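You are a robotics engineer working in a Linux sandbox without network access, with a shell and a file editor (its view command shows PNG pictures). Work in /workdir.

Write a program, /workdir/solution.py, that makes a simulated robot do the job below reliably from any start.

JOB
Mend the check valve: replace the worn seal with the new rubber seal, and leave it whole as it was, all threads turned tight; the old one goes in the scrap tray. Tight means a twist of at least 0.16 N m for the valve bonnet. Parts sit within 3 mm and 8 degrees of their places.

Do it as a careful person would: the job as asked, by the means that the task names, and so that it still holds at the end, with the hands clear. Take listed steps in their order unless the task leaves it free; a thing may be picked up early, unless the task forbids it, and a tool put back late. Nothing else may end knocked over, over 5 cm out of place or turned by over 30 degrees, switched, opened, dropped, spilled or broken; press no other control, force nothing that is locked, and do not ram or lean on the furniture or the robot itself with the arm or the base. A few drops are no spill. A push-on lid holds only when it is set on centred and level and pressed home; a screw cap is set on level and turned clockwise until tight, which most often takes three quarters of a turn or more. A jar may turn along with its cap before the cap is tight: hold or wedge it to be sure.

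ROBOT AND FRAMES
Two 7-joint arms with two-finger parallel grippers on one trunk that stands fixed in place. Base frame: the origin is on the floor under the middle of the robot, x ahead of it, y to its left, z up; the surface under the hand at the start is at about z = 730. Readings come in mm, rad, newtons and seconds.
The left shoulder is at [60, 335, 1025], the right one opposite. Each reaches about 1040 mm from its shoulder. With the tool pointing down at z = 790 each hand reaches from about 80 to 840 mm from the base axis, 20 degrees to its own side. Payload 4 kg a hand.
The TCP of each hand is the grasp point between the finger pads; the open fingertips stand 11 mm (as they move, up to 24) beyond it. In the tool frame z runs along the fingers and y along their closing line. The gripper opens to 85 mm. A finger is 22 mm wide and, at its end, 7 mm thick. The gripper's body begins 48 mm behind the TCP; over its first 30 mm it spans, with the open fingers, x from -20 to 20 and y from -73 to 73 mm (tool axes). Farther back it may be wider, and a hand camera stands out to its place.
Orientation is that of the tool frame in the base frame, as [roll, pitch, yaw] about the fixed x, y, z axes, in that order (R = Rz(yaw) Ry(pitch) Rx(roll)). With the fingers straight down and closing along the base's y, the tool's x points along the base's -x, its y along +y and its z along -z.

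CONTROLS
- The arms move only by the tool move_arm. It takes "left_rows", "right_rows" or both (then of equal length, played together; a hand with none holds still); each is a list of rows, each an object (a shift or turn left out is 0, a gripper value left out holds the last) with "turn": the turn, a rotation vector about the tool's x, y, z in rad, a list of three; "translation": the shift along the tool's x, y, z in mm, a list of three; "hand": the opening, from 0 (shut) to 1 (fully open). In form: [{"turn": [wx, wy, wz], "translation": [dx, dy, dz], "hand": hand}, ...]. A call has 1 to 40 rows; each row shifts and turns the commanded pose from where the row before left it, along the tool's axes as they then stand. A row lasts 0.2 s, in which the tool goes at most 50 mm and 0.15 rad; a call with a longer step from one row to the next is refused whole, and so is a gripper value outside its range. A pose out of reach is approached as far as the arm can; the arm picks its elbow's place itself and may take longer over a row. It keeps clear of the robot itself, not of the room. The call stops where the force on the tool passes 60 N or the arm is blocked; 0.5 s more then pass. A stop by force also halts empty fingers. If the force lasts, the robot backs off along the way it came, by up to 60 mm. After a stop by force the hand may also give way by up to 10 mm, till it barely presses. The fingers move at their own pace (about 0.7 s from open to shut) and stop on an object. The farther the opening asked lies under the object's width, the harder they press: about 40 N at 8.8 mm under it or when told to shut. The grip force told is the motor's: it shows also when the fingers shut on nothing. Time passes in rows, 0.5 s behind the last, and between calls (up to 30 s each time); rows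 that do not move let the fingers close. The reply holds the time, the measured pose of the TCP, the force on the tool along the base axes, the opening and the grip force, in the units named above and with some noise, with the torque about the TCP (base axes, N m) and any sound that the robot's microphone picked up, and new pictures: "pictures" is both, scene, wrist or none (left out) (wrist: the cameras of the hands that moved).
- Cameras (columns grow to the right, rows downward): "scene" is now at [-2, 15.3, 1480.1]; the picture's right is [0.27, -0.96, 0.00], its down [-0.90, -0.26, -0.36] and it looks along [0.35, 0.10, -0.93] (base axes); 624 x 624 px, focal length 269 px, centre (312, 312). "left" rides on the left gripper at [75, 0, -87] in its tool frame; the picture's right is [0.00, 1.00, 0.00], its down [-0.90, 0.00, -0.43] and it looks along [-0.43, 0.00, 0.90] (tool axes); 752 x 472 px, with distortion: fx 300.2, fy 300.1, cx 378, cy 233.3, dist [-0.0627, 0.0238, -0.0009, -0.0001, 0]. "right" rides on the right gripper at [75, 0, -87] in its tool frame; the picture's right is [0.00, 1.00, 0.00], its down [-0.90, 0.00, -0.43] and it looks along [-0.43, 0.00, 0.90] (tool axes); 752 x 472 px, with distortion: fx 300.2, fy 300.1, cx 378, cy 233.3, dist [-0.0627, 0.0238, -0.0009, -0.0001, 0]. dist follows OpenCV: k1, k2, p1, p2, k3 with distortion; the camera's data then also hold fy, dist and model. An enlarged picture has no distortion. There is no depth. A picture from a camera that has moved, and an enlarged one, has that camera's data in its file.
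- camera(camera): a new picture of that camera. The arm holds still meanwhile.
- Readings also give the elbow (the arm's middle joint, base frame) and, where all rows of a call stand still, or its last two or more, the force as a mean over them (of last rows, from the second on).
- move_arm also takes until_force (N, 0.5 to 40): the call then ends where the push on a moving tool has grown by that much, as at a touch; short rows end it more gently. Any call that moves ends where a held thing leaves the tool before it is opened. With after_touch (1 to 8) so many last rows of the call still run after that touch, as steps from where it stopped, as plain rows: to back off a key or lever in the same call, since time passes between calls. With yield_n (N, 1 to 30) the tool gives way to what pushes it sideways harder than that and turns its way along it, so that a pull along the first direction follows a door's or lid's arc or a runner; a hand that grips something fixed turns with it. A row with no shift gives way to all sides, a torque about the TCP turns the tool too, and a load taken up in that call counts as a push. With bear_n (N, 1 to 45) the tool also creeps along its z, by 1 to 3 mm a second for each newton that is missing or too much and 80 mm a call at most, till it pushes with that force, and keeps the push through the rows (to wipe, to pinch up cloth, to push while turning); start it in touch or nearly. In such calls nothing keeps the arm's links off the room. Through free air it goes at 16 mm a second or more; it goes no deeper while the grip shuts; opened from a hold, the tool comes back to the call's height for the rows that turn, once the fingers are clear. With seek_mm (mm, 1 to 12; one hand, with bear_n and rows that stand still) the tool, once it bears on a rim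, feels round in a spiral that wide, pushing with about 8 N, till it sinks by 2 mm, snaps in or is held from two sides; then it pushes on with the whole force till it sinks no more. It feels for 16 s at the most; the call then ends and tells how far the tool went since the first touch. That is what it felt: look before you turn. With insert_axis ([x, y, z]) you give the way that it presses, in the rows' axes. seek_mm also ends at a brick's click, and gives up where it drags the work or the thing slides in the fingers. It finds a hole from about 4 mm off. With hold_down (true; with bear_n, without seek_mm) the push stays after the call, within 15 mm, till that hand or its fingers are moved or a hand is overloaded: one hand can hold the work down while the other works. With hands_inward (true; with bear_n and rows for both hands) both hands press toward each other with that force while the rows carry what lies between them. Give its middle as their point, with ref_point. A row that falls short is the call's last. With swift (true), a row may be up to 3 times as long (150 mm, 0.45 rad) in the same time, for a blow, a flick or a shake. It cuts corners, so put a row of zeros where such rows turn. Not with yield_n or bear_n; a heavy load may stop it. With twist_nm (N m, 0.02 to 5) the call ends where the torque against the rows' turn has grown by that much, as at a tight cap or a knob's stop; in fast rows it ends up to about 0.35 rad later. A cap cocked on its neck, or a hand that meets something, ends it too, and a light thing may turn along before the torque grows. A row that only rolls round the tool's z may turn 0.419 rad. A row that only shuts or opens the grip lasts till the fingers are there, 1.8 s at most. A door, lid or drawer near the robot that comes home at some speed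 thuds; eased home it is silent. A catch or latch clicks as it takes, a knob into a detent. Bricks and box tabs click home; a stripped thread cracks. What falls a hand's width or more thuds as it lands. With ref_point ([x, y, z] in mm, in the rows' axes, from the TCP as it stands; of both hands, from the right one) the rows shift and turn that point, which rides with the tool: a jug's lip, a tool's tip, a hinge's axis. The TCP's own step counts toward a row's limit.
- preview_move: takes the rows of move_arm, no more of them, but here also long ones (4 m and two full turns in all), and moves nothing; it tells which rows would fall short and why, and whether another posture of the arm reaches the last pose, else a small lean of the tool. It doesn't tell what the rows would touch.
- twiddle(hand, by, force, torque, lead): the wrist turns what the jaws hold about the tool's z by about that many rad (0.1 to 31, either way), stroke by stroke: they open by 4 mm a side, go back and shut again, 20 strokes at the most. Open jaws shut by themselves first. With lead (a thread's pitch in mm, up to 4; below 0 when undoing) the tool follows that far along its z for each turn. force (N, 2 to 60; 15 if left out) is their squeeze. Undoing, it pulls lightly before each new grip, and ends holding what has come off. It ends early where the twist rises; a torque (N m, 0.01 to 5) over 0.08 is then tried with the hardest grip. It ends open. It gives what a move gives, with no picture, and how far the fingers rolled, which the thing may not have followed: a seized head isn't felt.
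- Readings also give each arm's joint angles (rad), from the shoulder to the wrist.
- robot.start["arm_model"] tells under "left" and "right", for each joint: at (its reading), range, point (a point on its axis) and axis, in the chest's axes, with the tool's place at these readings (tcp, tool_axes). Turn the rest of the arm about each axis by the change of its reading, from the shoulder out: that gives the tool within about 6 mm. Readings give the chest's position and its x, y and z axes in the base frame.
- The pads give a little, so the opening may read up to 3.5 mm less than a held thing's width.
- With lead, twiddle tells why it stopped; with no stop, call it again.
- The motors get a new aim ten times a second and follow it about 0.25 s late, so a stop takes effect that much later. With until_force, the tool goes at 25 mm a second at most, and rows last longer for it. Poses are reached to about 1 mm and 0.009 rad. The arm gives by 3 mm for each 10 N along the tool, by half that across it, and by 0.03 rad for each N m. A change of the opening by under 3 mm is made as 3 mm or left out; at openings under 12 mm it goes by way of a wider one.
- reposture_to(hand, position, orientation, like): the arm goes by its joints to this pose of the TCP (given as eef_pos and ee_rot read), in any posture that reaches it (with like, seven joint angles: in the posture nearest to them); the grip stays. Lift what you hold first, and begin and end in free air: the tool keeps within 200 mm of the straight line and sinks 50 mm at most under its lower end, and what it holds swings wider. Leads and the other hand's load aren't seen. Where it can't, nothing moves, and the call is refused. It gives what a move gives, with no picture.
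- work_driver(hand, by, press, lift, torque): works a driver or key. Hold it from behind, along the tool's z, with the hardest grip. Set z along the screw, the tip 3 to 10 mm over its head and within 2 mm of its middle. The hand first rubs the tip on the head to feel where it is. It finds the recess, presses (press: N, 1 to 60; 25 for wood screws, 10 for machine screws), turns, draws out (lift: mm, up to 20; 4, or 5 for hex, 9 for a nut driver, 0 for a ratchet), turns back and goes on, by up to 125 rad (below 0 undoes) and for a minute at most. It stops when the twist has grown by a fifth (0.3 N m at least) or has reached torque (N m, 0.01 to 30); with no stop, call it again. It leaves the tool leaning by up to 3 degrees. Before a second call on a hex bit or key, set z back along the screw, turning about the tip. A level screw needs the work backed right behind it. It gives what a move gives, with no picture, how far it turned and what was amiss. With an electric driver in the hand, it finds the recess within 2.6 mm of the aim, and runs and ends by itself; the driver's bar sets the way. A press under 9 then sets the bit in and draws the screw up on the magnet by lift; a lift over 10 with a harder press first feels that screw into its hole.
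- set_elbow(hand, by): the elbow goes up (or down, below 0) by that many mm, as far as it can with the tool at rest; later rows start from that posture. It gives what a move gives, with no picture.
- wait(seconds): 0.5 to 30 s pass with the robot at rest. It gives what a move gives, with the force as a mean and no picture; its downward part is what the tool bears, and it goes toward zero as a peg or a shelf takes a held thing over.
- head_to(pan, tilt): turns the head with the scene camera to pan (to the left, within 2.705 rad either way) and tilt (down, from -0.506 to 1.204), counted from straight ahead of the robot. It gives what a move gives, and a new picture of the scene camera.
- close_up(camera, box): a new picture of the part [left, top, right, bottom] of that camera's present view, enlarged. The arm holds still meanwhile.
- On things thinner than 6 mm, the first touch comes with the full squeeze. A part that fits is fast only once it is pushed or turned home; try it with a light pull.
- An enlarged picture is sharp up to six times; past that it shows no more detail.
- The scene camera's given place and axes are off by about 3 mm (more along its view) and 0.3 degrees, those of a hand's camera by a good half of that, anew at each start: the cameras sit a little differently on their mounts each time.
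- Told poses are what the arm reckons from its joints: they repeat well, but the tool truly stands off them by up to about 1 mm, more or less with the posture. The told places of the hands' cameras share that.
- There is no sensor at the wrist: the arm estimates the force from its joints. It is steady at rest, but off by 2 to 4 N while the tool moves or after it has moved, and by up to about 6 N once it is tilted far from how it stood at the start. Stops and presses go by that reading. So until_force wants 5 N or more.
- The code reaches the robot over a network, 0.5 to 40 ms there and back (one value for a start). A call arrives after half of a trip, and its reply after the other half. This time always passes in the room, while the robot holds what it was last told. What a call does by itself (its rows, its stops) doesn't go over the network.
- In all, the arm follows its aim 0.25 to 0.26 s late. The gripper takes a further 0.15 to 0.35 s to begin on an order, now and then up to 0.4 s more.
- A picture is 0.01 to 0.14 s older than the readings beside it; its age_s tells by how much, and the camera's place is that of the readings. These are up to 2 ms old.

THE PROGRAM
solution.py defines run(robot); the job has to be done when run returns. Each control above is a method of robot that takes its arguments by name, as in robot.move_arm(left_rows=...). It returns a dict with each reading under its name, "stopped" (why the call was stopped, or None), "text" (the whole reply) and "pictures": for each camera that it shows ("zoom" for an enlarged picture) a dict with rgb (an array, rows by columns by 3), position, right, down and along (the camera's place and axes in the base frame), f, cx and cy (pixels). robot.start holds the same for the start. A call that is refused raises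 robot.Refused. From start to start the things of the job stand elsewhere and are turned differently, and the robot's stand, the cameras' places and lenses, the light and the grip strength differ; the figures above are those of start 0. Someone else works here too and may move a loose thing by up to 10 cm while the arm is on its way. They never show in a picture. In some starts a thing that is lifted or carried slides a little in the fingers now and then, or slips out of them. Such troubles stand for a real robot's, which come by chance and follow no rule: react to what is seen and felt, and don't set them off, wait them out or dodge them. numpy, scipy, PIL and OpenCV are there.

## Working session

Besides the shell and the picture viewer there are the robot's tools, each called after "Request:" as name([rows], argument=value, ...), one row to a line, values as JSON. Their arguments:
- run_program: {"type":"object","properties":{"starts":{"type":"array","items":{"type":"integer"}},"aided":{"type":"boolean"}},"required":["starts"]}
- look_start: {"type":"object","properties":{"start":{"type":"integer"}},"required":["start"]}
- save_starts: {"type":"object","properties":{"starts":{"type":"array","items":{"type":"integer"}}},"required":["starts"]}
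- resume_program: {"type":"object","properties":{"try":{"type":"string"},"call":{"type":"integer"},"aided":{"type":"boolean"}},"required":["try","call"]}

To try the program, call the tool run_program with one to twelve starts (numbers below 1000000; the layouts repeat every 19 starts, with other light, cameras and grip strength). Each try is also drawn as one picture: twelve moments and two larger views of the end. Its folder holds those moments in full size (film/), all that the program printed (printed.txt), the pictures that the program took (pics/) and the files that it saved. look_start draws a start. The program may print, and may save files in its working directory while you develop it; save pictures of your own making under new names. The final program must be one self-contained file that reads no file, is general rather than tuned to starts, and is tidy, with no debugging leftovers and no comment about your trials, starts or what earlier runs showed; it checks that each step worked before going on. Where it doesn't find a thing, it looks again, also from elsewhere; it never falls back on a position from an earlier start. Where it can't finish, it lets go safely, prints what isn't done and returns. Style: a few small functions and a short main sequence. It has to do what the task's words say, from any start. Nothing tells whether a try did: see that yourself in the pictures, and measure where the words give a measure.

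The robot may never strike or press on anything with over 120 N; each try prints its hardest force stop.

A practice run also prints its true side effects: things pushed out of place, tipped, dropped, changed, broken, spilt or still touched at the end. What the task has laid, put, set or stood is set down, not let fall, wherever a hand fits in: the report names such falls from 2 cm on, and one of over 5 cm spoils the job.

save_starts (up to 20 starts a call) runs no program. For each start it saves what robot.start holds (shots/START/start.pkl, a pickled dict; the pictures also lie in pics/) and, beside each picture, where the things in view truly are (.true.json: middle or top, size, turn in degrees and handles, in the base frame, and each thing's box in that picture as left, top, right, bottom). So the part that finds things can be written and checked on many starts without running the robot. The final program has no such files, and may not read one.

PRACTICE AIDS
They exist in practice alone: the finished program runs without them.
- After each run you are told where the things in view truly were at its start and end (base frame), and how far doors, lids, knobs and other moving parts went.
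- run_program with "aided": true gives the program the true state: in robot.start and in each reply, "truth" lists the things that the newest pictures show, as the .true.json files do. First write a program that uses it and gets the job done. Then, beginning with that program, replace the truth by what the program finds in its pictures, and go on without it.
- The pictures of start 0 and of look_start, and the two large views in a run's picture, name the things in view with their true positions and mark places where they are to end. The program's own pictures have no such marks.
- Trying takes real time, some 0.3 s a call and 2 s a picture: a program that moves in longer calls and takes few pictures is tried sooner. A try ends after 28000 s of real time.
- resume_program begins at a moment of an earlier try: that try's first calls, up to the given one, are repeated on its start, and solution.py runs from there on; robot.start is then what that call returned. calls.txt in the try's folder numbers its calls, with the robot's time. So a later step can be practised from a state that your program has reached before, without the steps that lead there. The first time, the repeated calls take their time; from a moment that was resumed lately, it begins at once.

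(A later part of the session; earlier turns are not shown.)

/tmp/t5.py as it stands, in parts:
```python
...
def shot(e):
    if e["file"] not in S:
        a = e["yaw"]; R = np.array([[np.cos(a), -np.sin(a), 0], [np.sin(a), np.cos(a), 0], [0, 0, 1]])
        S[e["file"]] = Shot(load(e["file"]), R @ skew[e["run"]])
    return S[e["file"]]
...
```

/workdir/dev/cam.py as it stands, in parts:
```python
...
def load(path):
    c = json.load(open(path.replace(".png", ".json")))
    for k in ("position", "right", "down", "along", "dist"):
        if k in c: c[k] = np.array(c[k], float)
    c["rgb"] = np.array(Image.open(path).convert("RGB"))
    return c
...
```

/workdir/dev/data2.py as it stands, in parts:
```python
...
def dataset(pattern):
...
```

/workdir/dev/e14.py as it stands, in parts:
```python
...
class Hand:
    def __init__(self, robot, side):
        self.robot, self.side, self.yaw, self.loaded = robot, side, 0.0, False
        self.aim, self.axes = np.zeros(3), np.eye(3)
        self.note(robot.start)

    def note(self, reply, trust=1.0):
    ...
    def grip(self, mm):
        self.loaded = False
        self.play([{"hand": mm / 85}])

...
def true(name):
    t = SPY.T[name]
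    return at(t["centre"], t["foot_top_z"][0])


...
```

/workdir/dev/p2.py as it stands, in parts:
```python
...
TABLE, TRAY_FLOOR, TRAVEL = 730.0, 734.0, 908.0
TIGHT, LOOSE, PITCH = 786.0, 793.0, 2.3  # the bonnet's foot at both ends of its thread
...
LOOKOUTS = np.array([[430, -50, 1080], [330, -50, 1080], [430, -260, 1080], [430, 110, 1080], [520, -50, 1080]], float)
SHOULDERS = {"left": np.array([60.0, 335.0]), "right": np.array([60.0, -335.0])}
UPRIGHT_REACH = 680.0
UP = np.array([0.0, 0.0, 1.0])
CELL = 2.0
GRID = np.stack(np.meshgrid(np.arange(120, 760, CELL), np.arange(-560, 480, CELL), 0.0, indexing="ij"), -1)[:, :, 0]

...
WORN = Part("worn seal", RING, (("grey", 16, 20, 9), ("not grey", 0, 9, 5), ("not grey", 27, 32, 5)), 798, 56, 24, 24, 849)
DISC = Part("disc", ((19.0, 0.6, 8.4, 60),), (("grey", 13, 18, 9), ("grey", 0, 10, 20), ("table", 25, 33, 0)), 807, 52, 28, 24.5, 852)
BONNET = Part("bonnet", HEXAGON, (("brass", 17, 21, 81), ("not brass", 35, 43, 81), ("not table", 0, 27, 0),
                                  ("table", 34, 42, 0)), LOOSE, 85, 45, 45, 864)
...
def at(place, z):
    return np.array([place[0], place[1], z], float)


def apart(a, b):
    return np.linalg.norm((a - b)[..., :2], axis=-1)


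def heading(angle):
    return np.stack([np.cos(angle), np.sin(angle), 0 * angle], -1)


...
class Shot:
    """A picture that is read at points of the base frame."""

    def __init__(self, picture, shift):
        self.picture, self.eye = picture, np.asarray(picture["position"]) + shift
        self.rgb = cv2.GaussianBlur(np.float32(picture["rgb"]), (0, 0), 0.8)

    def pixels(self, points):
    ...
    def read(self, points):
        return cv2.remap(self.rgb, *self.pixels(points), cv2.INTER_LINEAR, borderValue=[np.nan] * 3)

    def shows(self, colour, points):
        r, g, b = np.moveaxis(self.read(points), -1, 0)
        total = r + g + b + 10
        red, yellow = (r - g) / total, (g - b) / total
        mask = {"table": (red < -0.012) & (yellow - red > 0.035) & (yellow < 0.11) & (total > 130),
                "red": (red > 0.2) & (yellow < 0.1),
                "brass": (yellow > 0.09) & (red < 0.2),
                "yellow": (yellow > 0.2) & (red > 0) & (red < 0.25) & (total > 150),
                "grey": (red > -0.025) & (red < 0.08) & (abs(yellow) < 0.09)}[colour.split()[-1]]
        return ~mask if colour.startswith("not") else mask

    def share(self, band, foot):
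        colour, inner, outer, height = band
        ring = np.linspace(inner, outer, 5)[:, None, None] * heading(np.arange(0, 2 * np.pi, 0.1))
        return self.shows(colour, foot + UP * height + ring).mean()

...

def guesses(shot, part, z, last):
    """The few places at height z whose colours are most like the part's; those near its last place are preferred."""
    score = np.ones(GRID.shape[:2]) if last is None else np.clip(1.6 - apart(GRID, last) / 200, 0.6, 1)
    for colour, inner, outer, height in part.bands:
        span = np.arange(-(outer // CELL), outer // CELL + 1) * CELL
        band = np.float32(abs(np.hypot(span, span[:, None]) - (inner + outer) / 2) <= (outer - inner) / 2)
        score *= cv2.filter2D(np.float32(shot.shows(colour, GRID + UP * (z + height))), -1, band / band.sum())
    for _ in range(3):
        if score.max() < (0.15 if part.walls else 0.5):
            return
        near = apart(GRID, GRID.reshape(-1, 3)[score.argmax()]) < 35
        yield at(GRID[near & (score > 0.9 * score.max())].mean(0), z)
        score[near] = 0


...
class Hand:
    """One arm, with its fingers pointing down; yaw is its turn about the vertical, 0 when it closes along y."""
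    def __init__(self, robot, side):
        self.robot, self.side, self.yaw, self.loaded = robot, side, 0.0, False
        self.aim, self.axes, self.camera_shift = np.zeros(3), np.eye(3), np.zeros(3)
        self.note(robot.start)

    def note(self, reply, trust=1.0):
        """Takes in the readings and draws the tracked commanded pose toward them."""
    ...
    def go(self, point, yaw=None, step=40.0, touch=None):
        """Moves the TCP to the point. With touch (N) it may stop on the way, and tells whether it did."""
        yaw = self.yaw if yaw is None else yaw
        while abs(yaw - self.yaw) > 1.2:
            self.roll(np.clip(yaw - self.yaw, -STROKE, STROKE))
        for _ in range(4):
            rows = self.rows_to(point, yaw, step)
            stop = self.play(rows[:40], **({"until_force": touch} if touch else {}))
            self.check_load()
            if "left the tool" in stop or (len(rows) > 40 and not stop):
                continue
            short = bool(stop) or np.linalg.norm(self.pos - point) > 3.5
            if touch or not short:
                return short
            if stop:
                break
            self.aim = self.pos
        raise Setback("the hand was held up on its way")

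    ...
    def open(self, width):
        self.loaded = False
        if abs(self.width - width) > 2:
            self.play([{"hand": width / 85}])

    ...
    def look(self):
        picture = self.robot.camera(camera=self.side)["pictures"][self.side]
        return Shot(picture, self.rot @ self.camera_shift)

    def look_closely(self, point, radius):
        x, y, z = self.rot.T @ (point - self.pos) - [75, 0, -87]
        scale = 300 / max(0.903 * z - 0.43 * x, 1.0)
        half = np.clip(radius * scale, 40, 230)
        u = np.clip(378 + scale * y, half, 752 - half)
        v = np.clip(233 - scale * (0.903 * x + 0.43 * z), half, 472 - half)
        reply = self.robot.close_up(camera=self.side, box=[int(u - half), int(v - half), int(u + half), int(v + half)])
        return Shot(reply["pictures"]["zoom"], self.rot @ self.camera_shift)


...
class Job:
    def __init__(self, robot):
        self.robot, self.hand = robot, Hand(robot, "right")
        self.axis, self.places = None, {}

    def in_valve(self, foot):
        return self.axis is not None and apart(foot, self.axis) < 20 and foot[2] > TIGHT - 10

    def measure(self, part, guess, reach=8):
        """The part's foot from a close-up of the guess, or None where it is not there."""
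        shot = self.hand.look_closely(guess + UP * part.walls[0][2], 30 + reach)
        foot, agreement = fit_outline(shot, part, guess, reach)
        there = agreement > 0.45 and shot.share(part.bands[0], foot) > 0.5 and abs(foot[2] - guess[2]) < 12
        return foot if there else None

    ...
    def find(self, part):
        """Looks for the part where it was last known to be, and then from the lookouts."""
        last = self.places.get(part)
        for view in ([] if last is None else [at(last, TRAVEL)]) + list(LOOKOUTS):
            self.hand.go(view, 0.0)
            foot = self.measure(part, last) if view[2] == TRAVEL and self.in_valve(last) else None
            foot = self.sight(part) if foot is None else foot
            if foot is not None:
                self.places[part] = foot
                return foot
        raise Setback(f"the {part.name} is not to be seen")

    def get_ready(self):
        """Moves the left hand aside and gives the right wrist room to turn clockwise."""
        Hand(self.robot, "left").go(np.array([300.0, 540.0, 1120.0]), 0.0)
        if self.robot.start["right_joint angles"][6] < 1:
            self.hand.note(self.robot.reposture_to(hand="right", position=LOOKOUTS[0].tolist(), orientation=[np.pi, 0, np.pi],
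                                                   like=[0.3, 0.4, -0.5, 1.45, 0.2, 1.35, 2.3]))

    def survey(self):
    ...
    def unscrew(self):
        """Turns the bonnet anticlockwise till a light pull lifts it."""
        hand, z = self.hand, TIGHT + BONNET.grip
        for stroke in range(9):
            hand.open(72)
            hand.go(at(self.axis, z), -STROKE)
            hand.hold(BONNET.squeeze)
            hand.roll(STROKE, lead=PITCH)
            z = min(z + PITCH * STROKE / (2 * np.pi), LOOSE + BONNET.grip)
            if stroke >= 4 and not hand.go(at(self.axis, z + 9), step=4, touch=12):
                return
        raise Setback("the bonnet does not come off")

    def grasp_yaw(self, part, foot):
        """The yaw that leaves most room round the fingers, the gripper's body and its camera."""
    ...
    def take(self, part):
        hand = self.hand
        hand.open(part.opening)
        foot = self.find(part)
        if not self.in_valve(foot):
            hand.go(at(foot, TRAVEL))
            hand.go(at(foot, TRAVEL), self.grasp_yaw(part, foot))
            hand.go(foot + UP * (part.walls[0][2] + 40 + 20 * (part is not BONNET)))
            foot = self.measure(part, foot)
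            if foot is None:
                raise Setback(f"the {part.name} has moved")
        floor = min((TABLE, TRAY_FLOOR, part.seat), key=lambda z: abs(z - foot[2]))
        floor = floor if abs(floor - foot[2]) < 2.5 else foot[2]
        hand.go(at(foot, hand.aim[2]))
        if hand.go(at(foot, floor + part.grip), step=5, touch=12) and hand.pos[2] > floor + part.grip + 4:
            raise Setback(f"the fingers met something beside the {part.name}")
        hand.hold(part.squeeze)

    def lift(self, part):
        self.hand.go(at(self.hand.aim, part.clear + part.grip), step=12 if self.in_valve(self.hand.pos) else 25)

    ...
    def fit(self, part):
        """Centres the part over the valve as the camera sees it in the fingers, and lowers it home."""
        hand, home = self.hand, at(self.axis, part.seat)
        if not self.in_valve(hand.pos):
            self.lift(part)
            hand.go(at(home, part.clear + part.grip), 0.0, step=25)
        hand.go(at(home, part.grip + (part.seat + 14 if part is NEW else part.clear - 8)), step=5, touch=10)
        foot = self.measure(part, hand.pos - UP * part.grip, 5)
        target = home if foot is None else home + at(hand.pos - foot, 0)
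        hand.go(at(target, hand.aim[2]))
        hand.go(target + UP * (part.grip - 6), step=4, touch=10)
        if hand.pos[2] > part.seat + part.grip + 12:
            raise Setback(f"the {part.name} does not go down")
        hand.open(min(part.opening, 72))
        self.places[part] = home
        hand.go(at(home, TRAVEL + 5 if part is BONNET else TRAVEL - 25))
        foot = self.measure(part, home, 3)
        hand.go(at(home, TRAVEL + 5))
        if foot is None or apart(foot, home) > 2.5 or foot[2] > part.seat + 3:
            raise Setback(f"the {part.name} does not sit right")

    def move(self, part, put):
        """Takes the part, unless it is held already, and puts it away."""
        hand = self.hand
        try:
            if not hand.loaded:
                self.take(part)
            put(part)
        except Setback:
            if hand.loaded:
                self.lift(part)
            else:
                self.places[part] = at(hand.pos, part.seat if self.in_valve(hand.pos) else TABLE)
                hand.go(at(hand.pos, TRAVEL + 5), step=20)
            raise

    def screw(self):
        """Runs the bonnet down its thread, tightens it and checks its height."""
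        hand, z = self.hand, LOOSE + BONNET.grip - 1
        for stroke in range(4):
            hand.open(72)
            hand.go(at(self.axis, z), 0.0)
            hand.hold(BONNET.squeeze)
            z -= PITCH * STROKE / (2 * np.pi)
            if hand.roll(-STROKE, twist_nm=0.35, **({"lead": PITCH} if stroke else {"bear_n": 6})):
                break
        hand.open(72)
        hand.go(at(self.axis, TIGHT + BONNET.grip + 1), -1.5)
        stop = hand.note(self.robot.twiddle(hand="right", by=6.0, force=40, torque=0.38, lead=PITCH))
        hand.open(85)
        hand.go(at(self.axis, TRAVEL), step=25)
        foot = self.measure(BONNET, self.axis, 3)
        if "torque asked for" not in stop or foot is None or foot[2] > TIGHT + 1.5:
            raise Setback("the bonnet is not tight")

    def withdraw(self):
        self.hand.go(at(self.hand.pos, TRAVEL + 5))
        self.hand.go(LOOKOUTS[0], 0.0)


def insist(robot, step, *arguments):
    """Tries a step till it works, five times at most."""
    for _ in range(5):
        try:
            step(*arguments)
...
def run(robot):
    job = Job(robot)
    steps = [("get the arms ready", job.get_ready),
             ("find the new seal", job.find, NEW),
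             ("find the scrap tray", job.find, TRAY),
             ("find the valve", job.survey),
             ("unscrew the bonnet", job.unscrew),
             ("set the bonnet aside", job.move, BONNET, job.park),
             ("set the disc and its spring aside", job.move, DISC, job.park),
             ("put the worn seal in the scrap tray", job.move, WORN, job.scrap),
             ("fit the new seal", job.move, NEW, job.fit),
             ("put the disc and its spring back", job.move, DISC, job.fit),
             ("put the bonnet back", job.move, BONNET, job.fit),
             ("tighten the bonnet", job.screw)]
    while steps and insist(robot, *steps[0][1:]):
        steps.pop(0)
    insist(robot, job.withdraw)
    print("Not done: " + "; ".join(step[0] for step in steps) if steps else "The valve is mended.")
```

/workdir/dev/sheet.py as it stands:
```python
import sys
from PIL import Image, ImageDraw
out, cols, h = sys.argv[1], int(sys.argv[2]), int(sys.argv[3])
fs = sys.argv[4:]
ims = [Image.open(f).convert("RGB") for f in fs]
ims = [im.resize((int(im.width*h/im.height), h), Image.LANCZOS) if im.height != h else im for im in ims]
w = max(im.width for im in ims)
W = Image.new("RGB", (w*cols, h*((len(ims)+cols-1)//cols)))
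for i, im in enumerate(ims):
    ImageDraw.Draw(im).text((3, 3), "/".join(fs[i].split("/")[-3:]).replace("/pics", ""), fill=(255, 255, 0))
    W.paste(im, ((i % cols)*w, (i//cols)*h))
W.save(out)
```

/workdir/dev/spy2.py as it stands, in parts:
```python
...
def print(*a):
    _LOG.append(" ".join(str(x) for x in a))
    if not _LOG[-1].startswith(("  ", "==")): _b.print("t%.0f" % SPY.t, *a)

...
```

```bash
cd /workdir/dev && cat > col3.py <<'E'
import numpy as np, collections, p2, glob, cv2
from data2 import dataset
from cam import load
D = dataset("/workdir/runs/02[01]_start*")
def ref(s):
    rgb=s.read(p2.GRID[60:220:2,::2]+p2.UP*730).reshape(-1,3)
    g=rgb[(rgb[:,1]>1.05*rgb[:,0])&(rgb[:,1]>rgb[:,2])&(rgb[:,1]>50)]
    return np.median(g,0), len(g)
REF={}
for e in D:
    if e["run"] not in REF and e["kind"]=="camera":
        REF[e["run"]],n=ref(p2.Shot(load(e["file"]),np.zeros(3))); print(e["run"],REF[e["run"]].round(),n)
NOM=np.array([105,150,125.])
print(np.mean(list(REF.values()),0))
rows=collections.defaultdict(list)
for e in D:
    if e.get("q",0)>0.6:
        part={p.name:p for p in (p2.NEW,p2.WORN,p2.DISC,p2.BONNET,p2.VALVE)}[e["part"]]
        s=p2.Shot(load(e["file"]),np.zeros(3))
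        for name,(c,i,o,h) in ([(part.name if part is not p2.VALVE else "bonnet",part.bands[0])]+([("table",(0,26,30,0))] if e["foot"][2]<733 and part in (p2.NEW,p2.DISC) and e["tcp"][2]>850 else [])):
            ring=np.linspace(i,o,5)[:,None,None]*p2.heading(np.arange(0,2*np.pi,0.1))
            rgb=s.read(e["foot"]+p2.UP*h+ring).reshape(-1,3)*NOM/REF[e["run"]]
            t=rgb.sum(1)+10; red=(rgb[:,0]-rgb[:,1])/t; yel=(rgb[:,1]-rgb[:,2])/t
            rows[(name,e["run"])].append(np.r_[np.nanpercentile(red,[25,75]),np.nanpercentile(yel,[25,75]),np.nanmedian(t)])
for k in sorted(rows):
    if k[0] in ("disc","table","worn seal"):
        a=np.array(rows[k]); print(k,len(a),"red %.3f..%.3f yel %.3f..%.3f tot %d..%d"%(a[:,0].min(),a[:,1].max(),a[:,2].min(),a[:,3].max(),a[:,4].min(),a[:,4].max()))
for n in ("bonnet","new seal"):
    a=np.concatenate([rows[k] for k in rows if k[0]==n]); print(n,"red %.3f..%.3f yel %.3f..%.3f tot %d..%d"%(a[:,0].min(),a[:,1].max(),a[:,2].min(),a[:,3].max(),a[:,4].min(),a[:,4].max()))
R=[]
for f in glob.glob("/workdir/shots/*/pics/000_right.png"):
    r,n=ref(p2.Shot(load(f),np.zeros(3))); t=r.sum()+10; R.append([(r[0]-r[1])/t,(r[1]-r[2])/t,t,n])
print(np.percentile(R,[0,5,25,50,75,95,100],axis=0).round(3))
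E
python3 col3.py
```

```text
020_start6 [146. 189. 159.] 10463
020_start7 [131. 169. 144.] 11295
020_start9 [104. 137. 114.] 12329
021_start100 [166. 192. 154.] 9659
021_start101 [120. 146. 121.] 9643
021_start102 [111. 137. 111.] 11122
021_start103 [124. 162. 133.] 12339
021_start104 [114. 159. 149.] 12649
021_start105 [119. 170. 153.] 14298
021_start106 [136. 176. 153.] 14326
021_start107 [ 91. 134. 114.] 12981
021_start108 [169. 215. 185.] 11794
021_start109 [110. 147. 119.] 13774
021_start110 [120. 154. 130.] 12222
021_start111 [130. 169. 143.] 11651
[125.927216 163.79068  138.82692 ]
('disc', '020_start6') 7 red -0.030..-0.014 yel 0.047..0.083 tot 252..431
('disc', '020_start7') 6 red -0.033..-0.017 yel 0.036..0.069 tot 223..460
('disc', '020_start9') 6 red -0.008..0.022 yel 0.043..0.088 tot 223..440
('disc', '021_start101') 5 red -0.029..-0.003 yel 0.045..0.082 tot 346..547
('disc', '021_start102') 1 red -0.019..-0.008 yel 0.039..0.066 tot 532..532
('disc', '021_start103') 6 red -0.022..0.001 yel 0.045..0.088 tot 227..487
('disc', '021_start104') 6 red -0.025..-0.012 yel 0.034..0.074 tot 239..432
('disc', '021_start105') 3 red -0.029..-0.013 yel 0.020..0.068 tot 442..583
('disc', '021_start106') 6 red -0.024..-0.013 yel 0.035..0.068 tot 221..477
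('disc', '021_start107') 6 red -0.010..0.003 yel 0.029..0.069 tot 297..557
('disc', '021_start108') 6 red -0.032..-0.016 yel 0.041..0.078 tot 209..415
('disc', '021_start109') 6 red -0.024..-0.009 yel 0.029..0.074 tot 289..566
('disc', '021_start110') 6 red -0.026..-0.010 yel 0.032..0.070 tot 222..448
('disc', '021_start111') 5 red -0.028..-0.011 yel 0.037..0.073 tot 359..447
('table', '020_start6') 3 red -0.107..-0.090 yel 0.062..0.078 tot 263..348
('table', '020_start7') 4 red -0.121..-0.081 yel 0.051..0.068 tot 331..398
('table', '020_start9') 4 red -0.097..-0.066 yel 0.038..0.075 tot 275..436
('table', '021_start100') 1 red -0.104..-0.096 yel 0.054..0.060 tot 438..438
('table', '021_start101') 4 red -0.107..-0.077 yel 0.058..0.070 tot 276..433
('table', '021_start103') 4 red -0.110..-0.088 yel 0.047..0.080 tot 295..366
('table', '021_start104') 4 red -0.115..-0.072 yel 0.055..0.068 tot 265..380
('table', '021_start105') 4 red -0.117..-0.070 yel 0.046..0.070 tot 307..477
('table', '021_start106') 3 red -0.119..-0.079 yel 0.057..0.066 tot 252..363
('table', '021_start107') 4 red -0.104..-0.071 yel 0.052..0.065 tot 364..432
('table', '021_start108') 4 red -0.113..-0.069 yel 0.054..0.072 tot 313..338
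('table', '021_start109') 5 red -0.104..-0.064 yel 0.040..0.067 tot 390..458
('table', '021_start110') 5 red -0.107..-0.083 yel 0.059..0.067 tot 293..408
('table', '021_start111') 4 red -0.113..-0.079 yel 0.047..0.067 tot 268..480
('worn seal', '020_start6') 2 red -0.014..-0.001 yel 0.048..0.059 tot 155..183
('worn seal', '020_start7') 2 red -0.013..0.008 yel 0.033..0.064 tot 160..169
('worn seal', '020_start9') 2 red 0.006..0.027 yel 0.040..0.077 tot 169..180
('worn seal', '021_start101') 2 red -0.001..0.015 yel 0.040..0.064 tot 156..182
('worn seal', '021_start103') 2 red -0.003..0.012 yel 0.041..0.071 tot 158..171
('worn seal', '021_start104') 2 red -0.012..-0.002 yel 0.034..0.050 tot 152..171
('worn seal', '021_start105') 2 red -0.012..0.003 yel 0.032..0.059 tot 171..199
('worn seal', '021_start106') 2 red -0.010..-0.000 yel 0.032..0.043 tot 155..160
('worn seal', '021_start107') 2 red 0.003..0.015 yel 0.032..0.047 tot 185..205
('worn seal', '021_start108') 2 red -0.013..-0.003 yel 0.041..0.056 tot 146..163
('worn seal', '021_start109') 2 red -0.007..0.005 yel 0.037..0.049 tot 198..204
('worn seal', '021_start110') 2 red -0.007..0.006 yel 0.033..0.048 tot 168..170
('worn seal', '021_start111') 2 red -0.011..0.002 yel 0.036..0.062 tot 184..187
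bonnet red -0.081..0.177 yel 0.036..0.250 tot 128..687
new seal red 0.184..0.444 yel 0.051..0.082 tot 154..446
[[-1.27000e-01  2.40000e-02  3.58214e+02  5.53800e+03]
 [-1.07000e-01  3.70000e-02  3.66869e+02  8.16200e+03]
 [-9.20000e-02  5.00000e-02  4.04810e+02  1.03850e+04]
 [-8.50000e-02  5.70000e-02  4.59433e+02  1.13920e+04]
 [-7.70000e-02  6.30000e-02  4.87783e+02  1.24190e+04]
 [-6.50000e-02  7.00000e-02  5.36779e+02  1.39150e+04]
 [-4.70000e-02  7.70000e-02  6.22284e+02  1.44280e+04]]
```

```bash
cd /workdir/dev && python3 - <<'E'
from data2 import dataset
import subprocess
D = dataset("/workdir/runs/021_start10[356]")
fs=[e["file"] for e in D if e.get("part")=="disc" and e["q"]>0.5]
print(len(fs))
subprocess.run(["python3","sheet.py","/tmp/disc.png","6","250"]+fs[:6]+fs[-6:])
E
```

```text
15
```

View /tmp/disc.png

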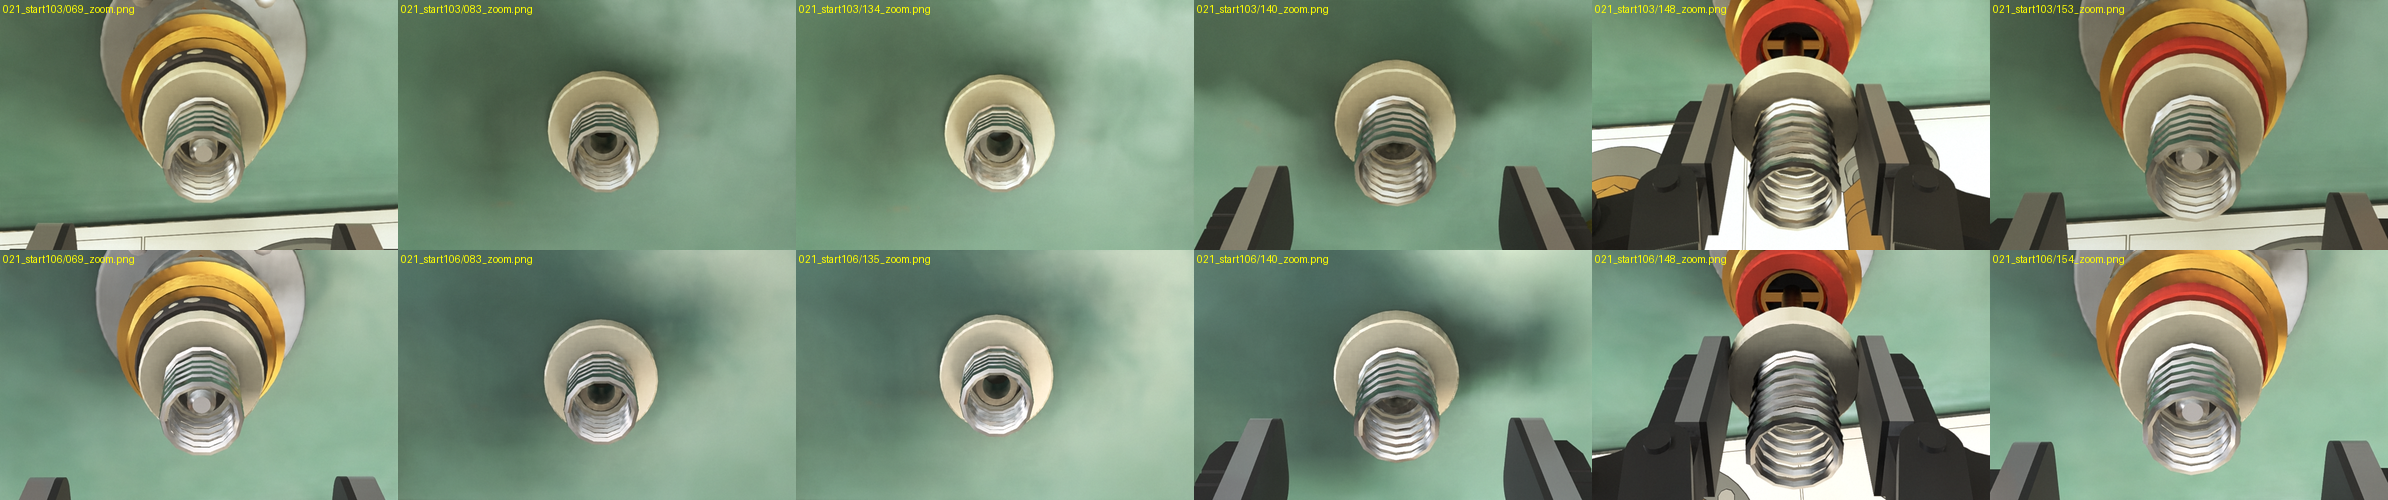

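```bash
cd /workdir/dev && cp p2.py p3.py && python3 - <<'E'
s=open('p3.py').read()
def rep(a,b,n=1):
    global s
    assert s.count(a)==n,(s.count(a),a)
    s=s.replace(a,b)
rep('''UPRIGHT_REACH = 680.0
''','''UPRIGHT_REACH = 680.0
POSTURE = [0.3, 0.4, -0.5, 1.45, 0.2, 1.35, 2.3]  # leaves the right shoulder and wrist room to turn
TABLE_COLOUR = np.array([126.0, 164.0, 139.0])
''')
rep('''    def __init__(self, picture, shift):
        self.picture, self.eye = picture, np.asarray(picture["position"]) + shift
        self.rgb = cv2.GaussianBlur(np.float32(picture["rgb"]), (0, 0), 0.8)
''','''    def __init__(self, picture, shift, gains):
        self.picture, self.eye = picture, np.asarray(picture["position"]) + shift
        self.rgb = cv2.GaussianBlur(np.float32(picture["rgb"] * gains), (0, 0), 0.8)
''')
rep('''"brass": (yellow > 0.09) & (red < 0.2),''','''"brass": (yellow > 0.09) & (red < 0.2 * yellow / 0.15),''')
rep('''"grey": (red > -0.025) & (red < 0.08) & (abs(yellow) < 0.09)}''','''"grey": (red > -0.025) & (red < 0.08) & (abs(yellow) < 0.1)}''')
rep('''    for _ in range(3):
        if score.max()''','''    for _ in range(4):
        if score.max()''')
rep('''def guesses(shot''','''def white_balance(shot):
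    """The gains that give the green table top its usual colour."""
    rgb = shot.read(GRID + UP * TABLE).reshape(-1, 3)
    return TABLE_COLOUR / np.median(rgb[rgb[:, 1] > rgb[:, 0] + 8], 0)


def guesses(shot''')
rep('''        self.aim, self.axes, self.camera_shift = np.zeros(3), np.eye(3), np.zeros(3)
''','''        self.aim, self.axes = np.zeros(3), np.eye(3)
        self.camera_shift, self.gains = np.zeros(3), np.ones(3)
''')
rep('''        return Shot(picture, self.rot @ self.camera_shift)''','''        return Shot(picture, self.rot @ self.camera_shift, self.gains)''')
rep('''        return Shot(reply["pictures"]["zoom"], self.rot @ self.camera_shift)''','''        return Shot(reply["pictures"]["zoom"], self.rot @ self.camera_shift, self.gains)''')
rep('''            foot = self.measure(part, last) if view[2] == TRAVEL and self.in_valve(last) else None
''','''            foot = self.measure(part, last) if view[2] == TRAVEL and part.walls else None
''')
rep('''        """Moves the left hand aside and gives the right wrist room to turn clockwise."""
        Hand(self.robot, "left").go(np.array([300.0, 540.0, 1120.0]), 0.0)
        if self.robot.start["right_joint angles"][6] < 1:
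            self.hand.note(self.robot.reposture_to(hand="right", position=LOOKOUTS[0].tolist(), orientation=[np.pi, 0, np.pi],
                                                   like=[0.3, 0.4, -0.5, 1.45, 0.2, 1.35, 2.3]))
''','''        """Moves the left hand aside, brings the right arm into its working posture and adapts to the light."""
        self.idle.go(np.array([300.0, 540.0, 1120.0]), 0.0)
        self.hand.note(self.robot.reposture_to(hand="right", position=LOOKOUTS[0].tolist(),
                                               orientation=[np.pi, 0, np.pi], like=POSTURE))
        self.hand.gains = white_balance(self.hand.look())
''')
rep('''        self.robot, self.hand = robot, Hand(robot, "right")
        self.axis, self.places = None, {}
''','''        self.robot, self.hand, self.idle = robot, Hand(robot, "right"), Hand(robot, "left")
        self.axis, self.places, self.screwed_on = None, {}, True
''')
rep('''            if stroke >= 4 and not hand.go(at(self.axis, z + 9), step=4, touch=12):
                return
        raise''','''            if stroke >= 4 and not hand.go(at(self.axis, z + 9), step=4, touch=12):
                self.screwed_on = False
                return
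        hand.open(72)
        raise''')
rep('''        hand = self.hand
        hand.open(part.opening)
        foot = self.find(part)
''','''        hand = self.hand
        if self.screwed_on:
            return self.unscrew()
        hand.open(part.opening)
        foot = self.find(part)
''')
rep('''        foot = self.measure(part, hand.pos - UP * part.grip, 5)
''','''        foot = self.measure(part, hand.pos - UP * part.grip, 8)
''')
rep('''        except Setback:
            if hand.loaded:
                self.lift(part)
            else:
                self.places[part] = at(hand.pos, part.seat if self.in_valve(hand.pos) else TABLE)
                hand.go(at(hand.pos, TRAVEL + 5), step=20)
            raise
''','''        except Setback:
            if not hand.loaded:
                self.places[part] = at(hand.pos, part.seat if self.in_valve(hand.pos) else TABLE)
                hand.go(at(hand.pos, TRAVEL + 5), step=20)
            elif put != self.park:
                self.move(part, self.park)
            raise
''')
rep('''        """Takes the part, unless it is held already, and puts it away."""''','''        """Takes the part, unless it is held already, and puts it away. After a setback it is left for a fresh grip."""''')
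rep('''    def screw(self):
        """Runs the bonnet down its thread, tightens it and checks its height."""
        hand, z = self.hand, LOOSE + BONNET.grip - 1
''','''    def screw_on(self, part):
        """Sets the bonnet on, runs it down its thread, tightens it and checks its height."""
        self.fit(part)
        self.screwed_on = True
        hand, z = self.hand, LOOSE + BONNET.grip - 1
''')
rep('''    def withdraw(self):
        self.hand.go(at(self.hand.pos, TRAVEL + 5))
        self.hand.go(LOOKOUTS[0], 0.0)
''','''    def withdraw(self):
        """Lowers whatever is still held till it rests, lets it go and takes the hand clear."""
        hand = self.hand
        if hand.loaded:
            hand.go(at(hand.aim, TABLE + WORN.grip), step=5, touch=8)
            hand.open(min(hand.width + 14, 85))
        hand.go(at(hand.pos, max(hand.pos[2], TRAVEL + 5)))
        hand.go(LOOKOUTS[0], 0.0)
''')
rep('''             ("unscrew the bonnet", job.unscrew),
             ("set the bonnet aside", job.move, BONNET, job.park),
''','''             ("take the bonnet off", job.move, BONNET, job.park),
''')
rep('''             ("put the bonnet back", job.move, BONNET, job.fit),
             ("tighten the bonnet", job.screw)]''','''             ("screw the bonnet on tight", job.move, BONNET, job.screw_on)]''')
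open('p3.py','w').write(s)
E
cat > ev3.py <<'E'
import numpy as np, collections, p3 as P, sys
from data2 import dataset
from cam import load
D = dataset(sys.argv[1] if len(sys.argv)>1 else "/workdir/runs/02[01]_start*")
G={}
res=collections.defaultdict(list)
names={"rubber seal":P.NEW,"valve disc":P.DISC,"valve bonnet":P.BONNET,"scrap tray":P.TRAY,"worn seal":P.WORN}
for e in D:
    pic=load(e["file"])
    if e["run"] not in G: G[e["run"]]=P.white_balance(P.Shot(pic,np.zeros(3),np.ones(3)))
    s=P.Shot(pic,np.zeros(3),G[e["run"]])
    if e["kind"]=="close_up":
        if e.get("q",0)>0.55:
            part={p.name:p for p in (P.NEW,P.WORN,P.DISC,P.BONNET,P.VALVE)}[e["part"]]
            res["col "+part.name].append(round(float(s.share(part.bands[0],e["foot"])),2))
        continue
    for n,part in names.items():
        t=e["T"].get(n)
        if t is None: continue
        z=t["z"][0]
        if part is P.BONNET and abs(z-786)<2: part=P.VALVE
        elif z>736: continue
        c=P.at(t["c"],z); u,v=s.pixels(c+P.UP*(81 if part in (P.BONNET,P.VALVE) else 0))
        if not(60<u<690 and 50<v<270): continue
        g=list(P.guesses(s,part,786 if part is P.VALVE else 730,None))
        r=[i for i,x in enumerate(g) if P.apart(x,c)<12]
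        res[part.name].append(r[0] if r else -1)
        if not r or r[0]>0: print(part.name,e["file"][14:],e["stage"],r,c,int(u),int(v),[x[:2].round() for x in g])
for k,v in res.items(): print(k, sorted(v)[:8] if k.startswith("col") else collections.Counter(v))
E
python3 ev3.py
```

```text
tray 020_start6/pics/057_right.png move bonnet park [] [550. 250. 730.] 573 239 [array([556., 260.]), array([637.,  48.]), array([559., 296.]), array([555., 220.])]
tray 020_start6/pics/077_right.png move disc park [] [550. 250. 730.] 593 255 [array([558., 261.]), array([560., 298.]), array([556., 222.]), array([593., 265.])]
disc 020_start7/pics/110_right.png move new seal fit [] [ 294. -132.  730.] 648 67 [array([ 757., -284.]), array([ 508., -269.]), array([ 756., -321.]), array([ 402., -131.])]
disc 020_start7/pics/113_right.png move new seal fit [] [ 294. -132.  730.] 648 66 [array([ 756., -285.]), array([ 755., -320.]), array([ 509., -266.]), array([ 401., -130.])]
tray 021_start100/pics/007_right.png find tray [] [500. 150. 730.] 507 195 []
tray 021_start100/pics/009_right.png survey [] [500. 150. 730.] 507 195 []
tray 021_start100/pics/023_right.png survey [] [500. 150. 730.] 595 170 []
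tray 021_start100/pics/046_right.png survey [] [500. 150. 730.] 506 195 []
tray 021_start100/pics/065_right.png survey [] [500. 150. 730.] 506 195 []
tray 021_start100/pics/079_right.png survey [] [500. 150. 730.] 596 171 []
tray 021_start100/pics/083_right.png survey [] [500. 150. 730.] 507 194 []
disc 021_start103/pics/105_right.png move worn seal scrap [1] [294.  12. 730.] 76 51 [array([512., 324.]), array([296.,  14.]), array([398.,  78.]), array([499., 268.])]
disc 021_start103/pics/108_right.png move new seal fit [1] [294.  12. 730.] 647 120 [array([ 464., -133.]), array([294.,  10.]), array([400.,  23.]), array([ 460., -304.])]
tray 021_start105/pics/083_right.png move disc park [] [450. 200. 730.] 593 255 [array([459., 209.]), array([463., 243.]), array([457., 168.]), array([493., 211.])]
tray 021_start105/pics/115_right.png move new seal fit [] [450. 201. 730.] 684 182 [array([460., 190.]), array([445., 159.])]
tray 021_start105/pics/118_right.png move new seal fit [] [450. 201. 730.] 686 184 [array([459., 190.]), array([446., 158.])]
tray 021_start105/pics/140_right.png move disc fit [] [450. 201. 730.] 501 261 [array([454., 218.]), array([466., 252.])]
disc 021_start105/pics/155_right.png move disc fit [1] [363.  72. 730.] 615 101 [array([ 400., -167.]), array([366.,  83.]), array([ 630., -146.]), array([ 401., -133.])]
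tray 021_start105/pics/172_right.png move disc fit [] [450. 201. 730.] 677 101 [array([457., 189.]), array([445., 158.])]
disc 021_start105/pics/188_right.png move disc fit [] [363.  72. 730.] 618 101 [array([ 399., -169.]), array([ 402., -140.]), array([367.,  84.]), array([ 629., -146.])]
tray 021_start105/pics/205_right.png move disc fit [] [450. 201. 730.] 675 100 [array([457., 190.]), array([443., 159.])]
disc 021_start105/pics/220_right.png move disc fit [2] [363.  72. 730.] 617 101 [array([ 399., -173.]), array([ 402., -138.]), array([366.,  83.]), array([ 629., -146.])]
tray 021_start105/pics/237_right.png move disc fit [] [450. 201. 730.] 676 101 [array([457., 189.]), array([443., 157.])]
disc 021_start105/pics/253_right.png move disc fit [2] [363.  72. 730.] 616 102 [array([ 397., -175.]), array([ 404., -144.]), array([366.,  83.]), array([ 629., -146.])]
tray 021_start105/pics/269_right.png move disc fit [] [450. 201. 730.] 676 102 [array([457., 190.]), array([442., 157.])]
disc 021_start105/pics/285_right.png move disc fit [2] [363.  72. 730.] 617 101 [array([ 397., -176.]), array([ 403., -140.]), array([366.,  84.]), array([ 629., -146.])]
disc 021_start107/pics/108_right.png move new seal fit [1] [ 366. -126.  730.] 458 74 [array([ 398., -166.]), array([ 367., -123.]), array([ 566., -274.]), array([ 406., -116.])]
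disc 021_start107/pics/112_right.png move new seal fit [1] [ 366. -126.  730.] 460 75 [array([ 398., -165.]), array([ 366., -123.]), array([ 566., -276.]), array([ 405., -116.])]
disc 021_start109/pics/104_right.png move worn seal scrap [3] [350. -47. 730.] 67 58 [array([449.,  25.]), array([558., 268.]), array([555., 130.]), array([349., -52.])]
disc 021_start111/pics/114_right.png move new seal fit [3] [344. -66. 730.] 625 186 [array([ 456., -386.]), array([ 710., -284.]), array([ 460., -201.]), array([342., -61.])]
new seal Counter({0: 127})
col new seal [0.8, 0.81, 0.82, 0.86, 0.86, 0.88, 0.88, 0.9]
col valve [0.69, 0.72, 0.77, 1.0, 1.0, 1.0, 1.0, 1.0]
tray Counter({0: 137, -1: 17})
col bonnet [0.61, 0.62, 0.63, 0.65, 0.73, 0.73, 0.77, 0.82]
col disc [0.85, 0.85, 0.86, 0.88, 0.88, 0.91, 0.91, 0.91]
bonnet Counter({0: 92})
col worn seal [0.84, 0.86, 0.88, 0.89, 0.9, 0.91, 0.91, 0.92]
worn seal Counter({0: 61})
disc Counter({0: 62, 1: 5, -1: 3, 2: 3, 3: 2})
valve Counter({0: 49})
```

```bash
cd /workdir/dev && python3 - <<'E'
import numpy as np, p3 as P, cv2
from cam import load
from PIL import Image
out=[]
for run,f in (("021_start105","155"),("021_start100","007"),("020_start7","110")):
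    import glob
    first=sorted(glob.glob(f"/workdir/runs/{run}/pics/*_right.png"))[1]
    g=P.white_balance(P.Shot(load(first),np.zeros(3),np.ones(3)))
    pic=load(f"/workdir/runs/{run}/pics/{f}_right.png")
    s=P.Shot(pic,np.zeros(3),g)
    r,gg,b=np.moveaxis(s.rgb,-1,0)
    s.read=lambda p: s.rgb
    m=np.zeros(s.rgb.shape,np.uint8)
    m[s.shows("table",0)]=(0,140,0); m[s.shows("grey",0)]+=np.uint8((110,110,200)); m[s.shows("yellow",0)]=(255,255,0); m[s.shows("red",0)]=(255,0,0)
    out.append(np.hstack([np.clip(s.rgb,0,255).astype(np.uint8)[:320],m[:320]]))
    if f=="007":
        px=s.rgb[185:205,495:520].reshape(-1,3); t=px.sum(1)+10; print(np.percentile((px[:,0]-px[:,1])/t,[5,50,95]),np.percentile((px[:,1]-px[:,2])/t,[5,50,95]),px.mean(0))
Image.fromarray(np.vstack(out)).save("/tmp/m.png")
E
```

```text
[-0.05140642 -0.05038545 -0.04950021] [0.29613281 0.30840415 0.32644366] [193.51807  218.14436   66.661705]
```

View /tmp/m.png

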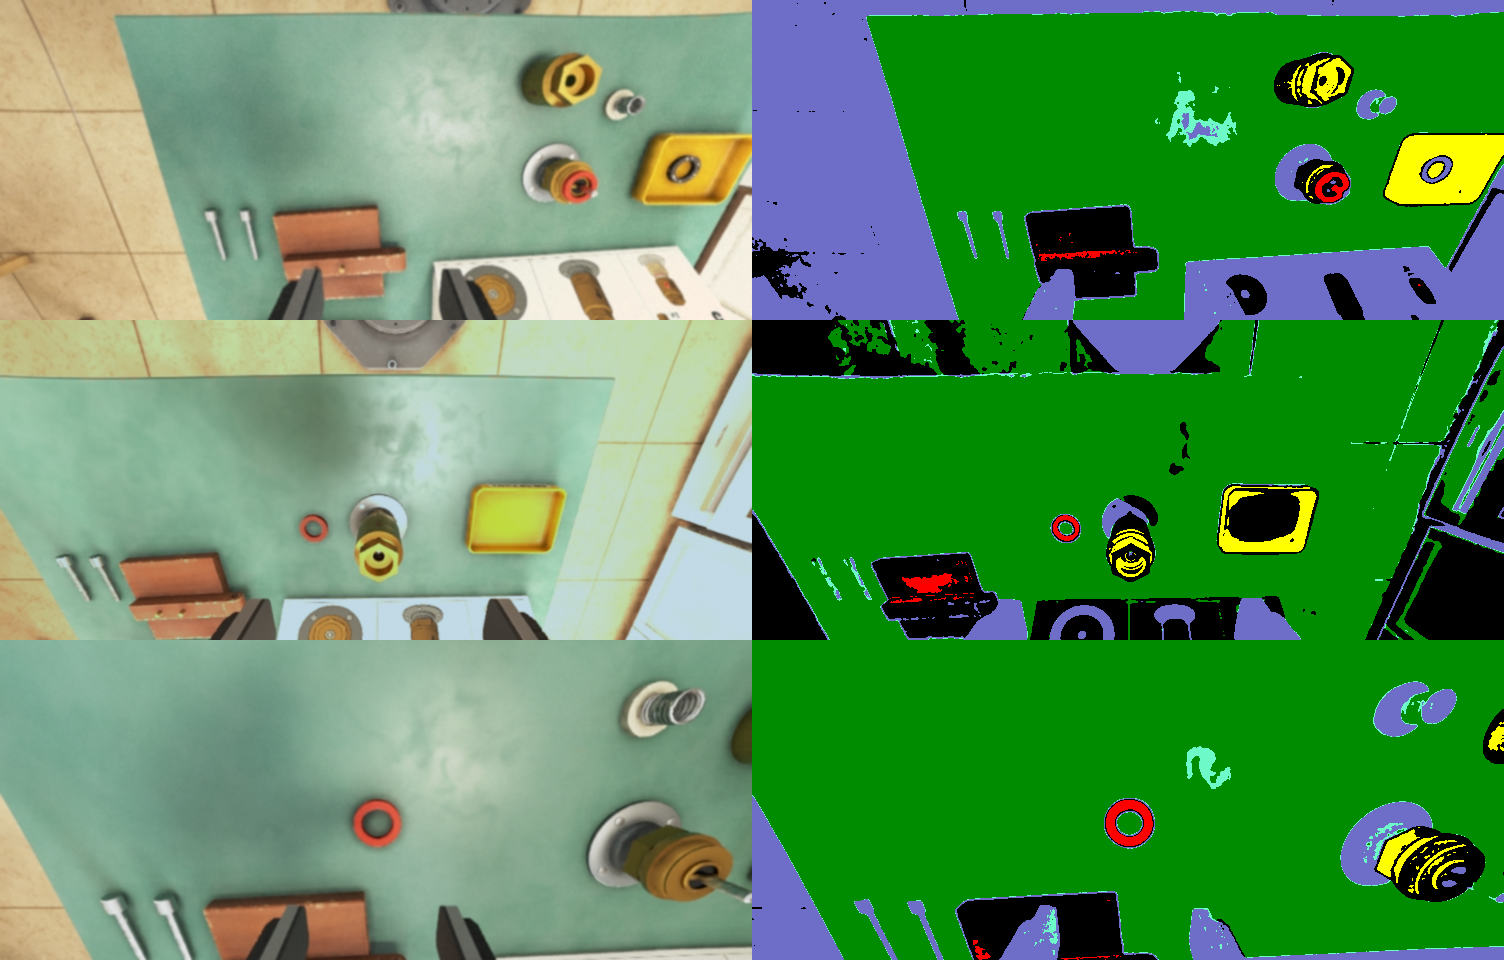

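```bash
cd /workdir/dev && python3 - <<'E'
s=open('p3.py').read()
def rep(a,b,n=1):
    global s
    assert s.count(a)==n,(s.count(a),a)
    s=s.replace(a,b)
rep('''    return TABLE_COLOUR / np.median(rgb[rgb[:, 1] > rgb[:, 0] + 8], 0)
''','''    gains = TABLE_COLOUR / np.median(rgb[rgb[:, 1] > rgb[:, 0] + 8], 0)
    return gains / gains.min()
''')
rep('''np.float32(picture["rgb"] * gains)''','''np.float32(np.minimum(picture["rgb"] * gains, 255))''')
rep('''(red > 0) & (red < 0.25)''','''(red > -0.03) & (red < 0.25)''')
rep('''(("grey", 13, 18, 9), ("grey", 0, 10, 20), ("table", 25, 33, 0))''','''(("grey", 13, 18, 9), ("grey", 0, 11, 37), ("table", 23, 30, 5), ("not grey", 23, 30, 5))''')
open('p3.py','w').write(s)
E
python3 ev3.py | cut -c1-220
```

```text
tray 020_start6/pics/077_right.png move disc park [] [550. 250. 730.] 593 255 [array([558., 261.]), array([560., 298.]), array([556., 222.]), array([593., 266.])]
disc 020_start7/pics/110_right.png move new seal fit [1] [ 294. -132.  730.] 648 67 [array([ 757., -284.]), array([ 296., -137.]), array([ 499., -272.]), array([ 341., -288.])]
disc 020_start7/pics/113_right.png move new seal fit [1] [ 294. -132.  730.] 648 66 [array([ 757., -283.]), array([ 296., -136.]), array([ 499., -269.]), array([ 343., -287.])]
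tray 021_start105/pics/083_right.png move disc park [] [450. 200. 730.] 593 255 [array([459., 209.]), array([462., 243.]), array([457., 168.]), array([493., 211.])]
tray 021_start105/pics/115_right.png move new seal fit [] [450. 201. 730.] 684 182 [array([460., 190.]), array([445., 159.])]
tray 021_start105/pics/118_right.png move new seal fit [] [450. 201. 730.] 686 184 [array([459., 190.]), array([446., 158.])]
tray 021_start105/pics/140_right.png move disc fit [] [450. 201. 730.] 501 261 [array([454., 218.]), array([466., 252.])]
tray 021_start105/pics/172_right.png move disc fit [] [450. 201. 730.] 677 101 [array([457., 189.]), array([445., 158.])]
tray 021_start105/pics/205_right.png move disc fit [] [450. 201. 730.] 675 100 [array([457., 190.]), array([444., 159.])]
tray 021_start105/pics/237_right.png move disc fit [] [450. 201. 730.] 676 101 [array([457., 189.]), array([443., 157.])]
tray 021_start105/pics/269_right.png move disc fit [] [450. 201. 730.] 676 102 [array([457., 190.]), array([442., 157.])]
new seal Counter({0: 127})
col new seal [0.8, 0.81, 0.82, 0.86, 0.86, 0.88, 0.88, 0.9]
col valve [0.63, 0.69, 0.77, 1.0, 1.0, 1.0, 1.0, 1.0]
tray Counter({0: 145, -1: 9})
col bonnet [0.61, 0.62, 0.63, 0.65, 0.72, 0.73, 0.77, 0.82]
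col disc [0.85, 0.85, 0.86, 0.88, 0.88, 0.91, 0.91, 0.91]
bonnet Counter({0: 92})
col worn seal [0.84, 0.86, 0.88, 0.89, 0.9, 0.91, 0.91, 0.93]
worn seal Counter({0: 61})
disc Counter({0: 73, 1: 2})
valve Counter({0: 49})
```

```bash
cd /workdir/dev && python3 - <<'E'
import numpy as np, p3 as P, glob, json, collections
from cam import load
res=collections.defaultdict(list)
for f in sorted(glob.glob("/workdir/shots/*/pics/000_right.png")):
    pic=load(f); T=json.load(open(f.replace(".png",".true.json")))
    T=T if isinstance(T,list) else T.get("things",T)
    s=P.Shot(pic,np.zeros(3),P.white_balance(P.Shot(pic,np.zeros(3),np.ones(3))))
    for t in T:
        part={"rubber seal":P.NEW,"valve bonnet":P.VALVE,"scrap tray":P.TRAY}.get(t["name"])
        if not part: continue
        c=P.at(t.get("centre",t.get("middle")),786 if part is P.VALVE else 730)
        u,v=s.pixels(c+P.UP*(81 if part is P.VALVE else 0))
        if not(60<u<690 and 50<v<270): continue
        g=list(P.guesses(s,part,c[2],None)); r=[i for i,x in enumerate(g) if P.apart(x,c)<(12 if part.walls else 25)]
        res[part.name].append(r[0] if r else -1)
        if not r or r[0]: print(f,part.name,r,c,int(u),int(v),[x[:2].round() for x in g])
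for k,v in res.items(): print(k,collections.Counter(v))
E
cd /workdir && cat dev/p3.py dev/spy2.py > solution.py
```

```text
/workdir/shots/111/pics/000_right.png valve [1] [ 460. -100.  786.] 633 148 [array([ 535., -192.]), array([458., -99.]), array([ 449., -152.])]
/workdir/shots/16/pics/000_right.png valve [1] [ 460. -100.  786.] 671 136 [array([ 539., -203.]), array([ 462., -107.]), array([ 453., -164.])]
/workdir/shots/168/pics/000_right.png valve [1] [ 460. -100.  786.] 663 146 [array([ 539., -199.]), array([ 459., -103.]), array([ 450., -159.])]
/workdir/shots/211/pics/000_right.png valve [] [410.   0. 786.] 505 139 [array([403., -19.]), array([530., -64.]), array([543.,  68.])]
/workdir/shots/7/pics/000_right.png valve [1] [ 410. -100.  786.] 673 118 [array([ 542., -222.]), array([ 412., -106.]), array([ 407., -163.])]
/workdir/shots/83/pics/000_right.png valve [1] [ 410. -100.  786.] 659 117 [array([ 541., -216.]), array([ 410., -104.]), array([ 406., -159.])]
new seal Counter({0: 73})
valve Counter({0: 72, 1: 5, -1: 1})
tray Counter({0: 73})
```

```bash
cd /workdir/dev && cat > masks.py <<'E'
import numpy as np, p3 as P, sys
from cam import load
from PIL import Image
out=[]
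for f in sys.argv[1:]:
    pic=load(f); s=P.Shot(pic,np.zeros(3),P.white_balance(P.Shot(pic,np.zeros(3),np.ones(3))))
    s.read=lambda p: s.rgb
    m=np.zeros(s.rgb.shape,np.uint8)
    m[s.shows("table",0)]=(0,140,0); m[s.shows("grey",0)]+=np.uint8((110,110,200)); m[s.shows("brass",0)]=(255,200,0); m[s.shows("red",0)]=(255,0,0)
    out.append(np.hstack([np.clip(s.rgb,0,255).astype(np.uint8)[:300],m[:300]]))
Image.fromarray(np.vstack(out)).save("/tmp/m.png")
E
python3 masks.py ../shots/211/pics/000_right.png ../shots/7/pics/000_right.png
```

```text
(no output)
```

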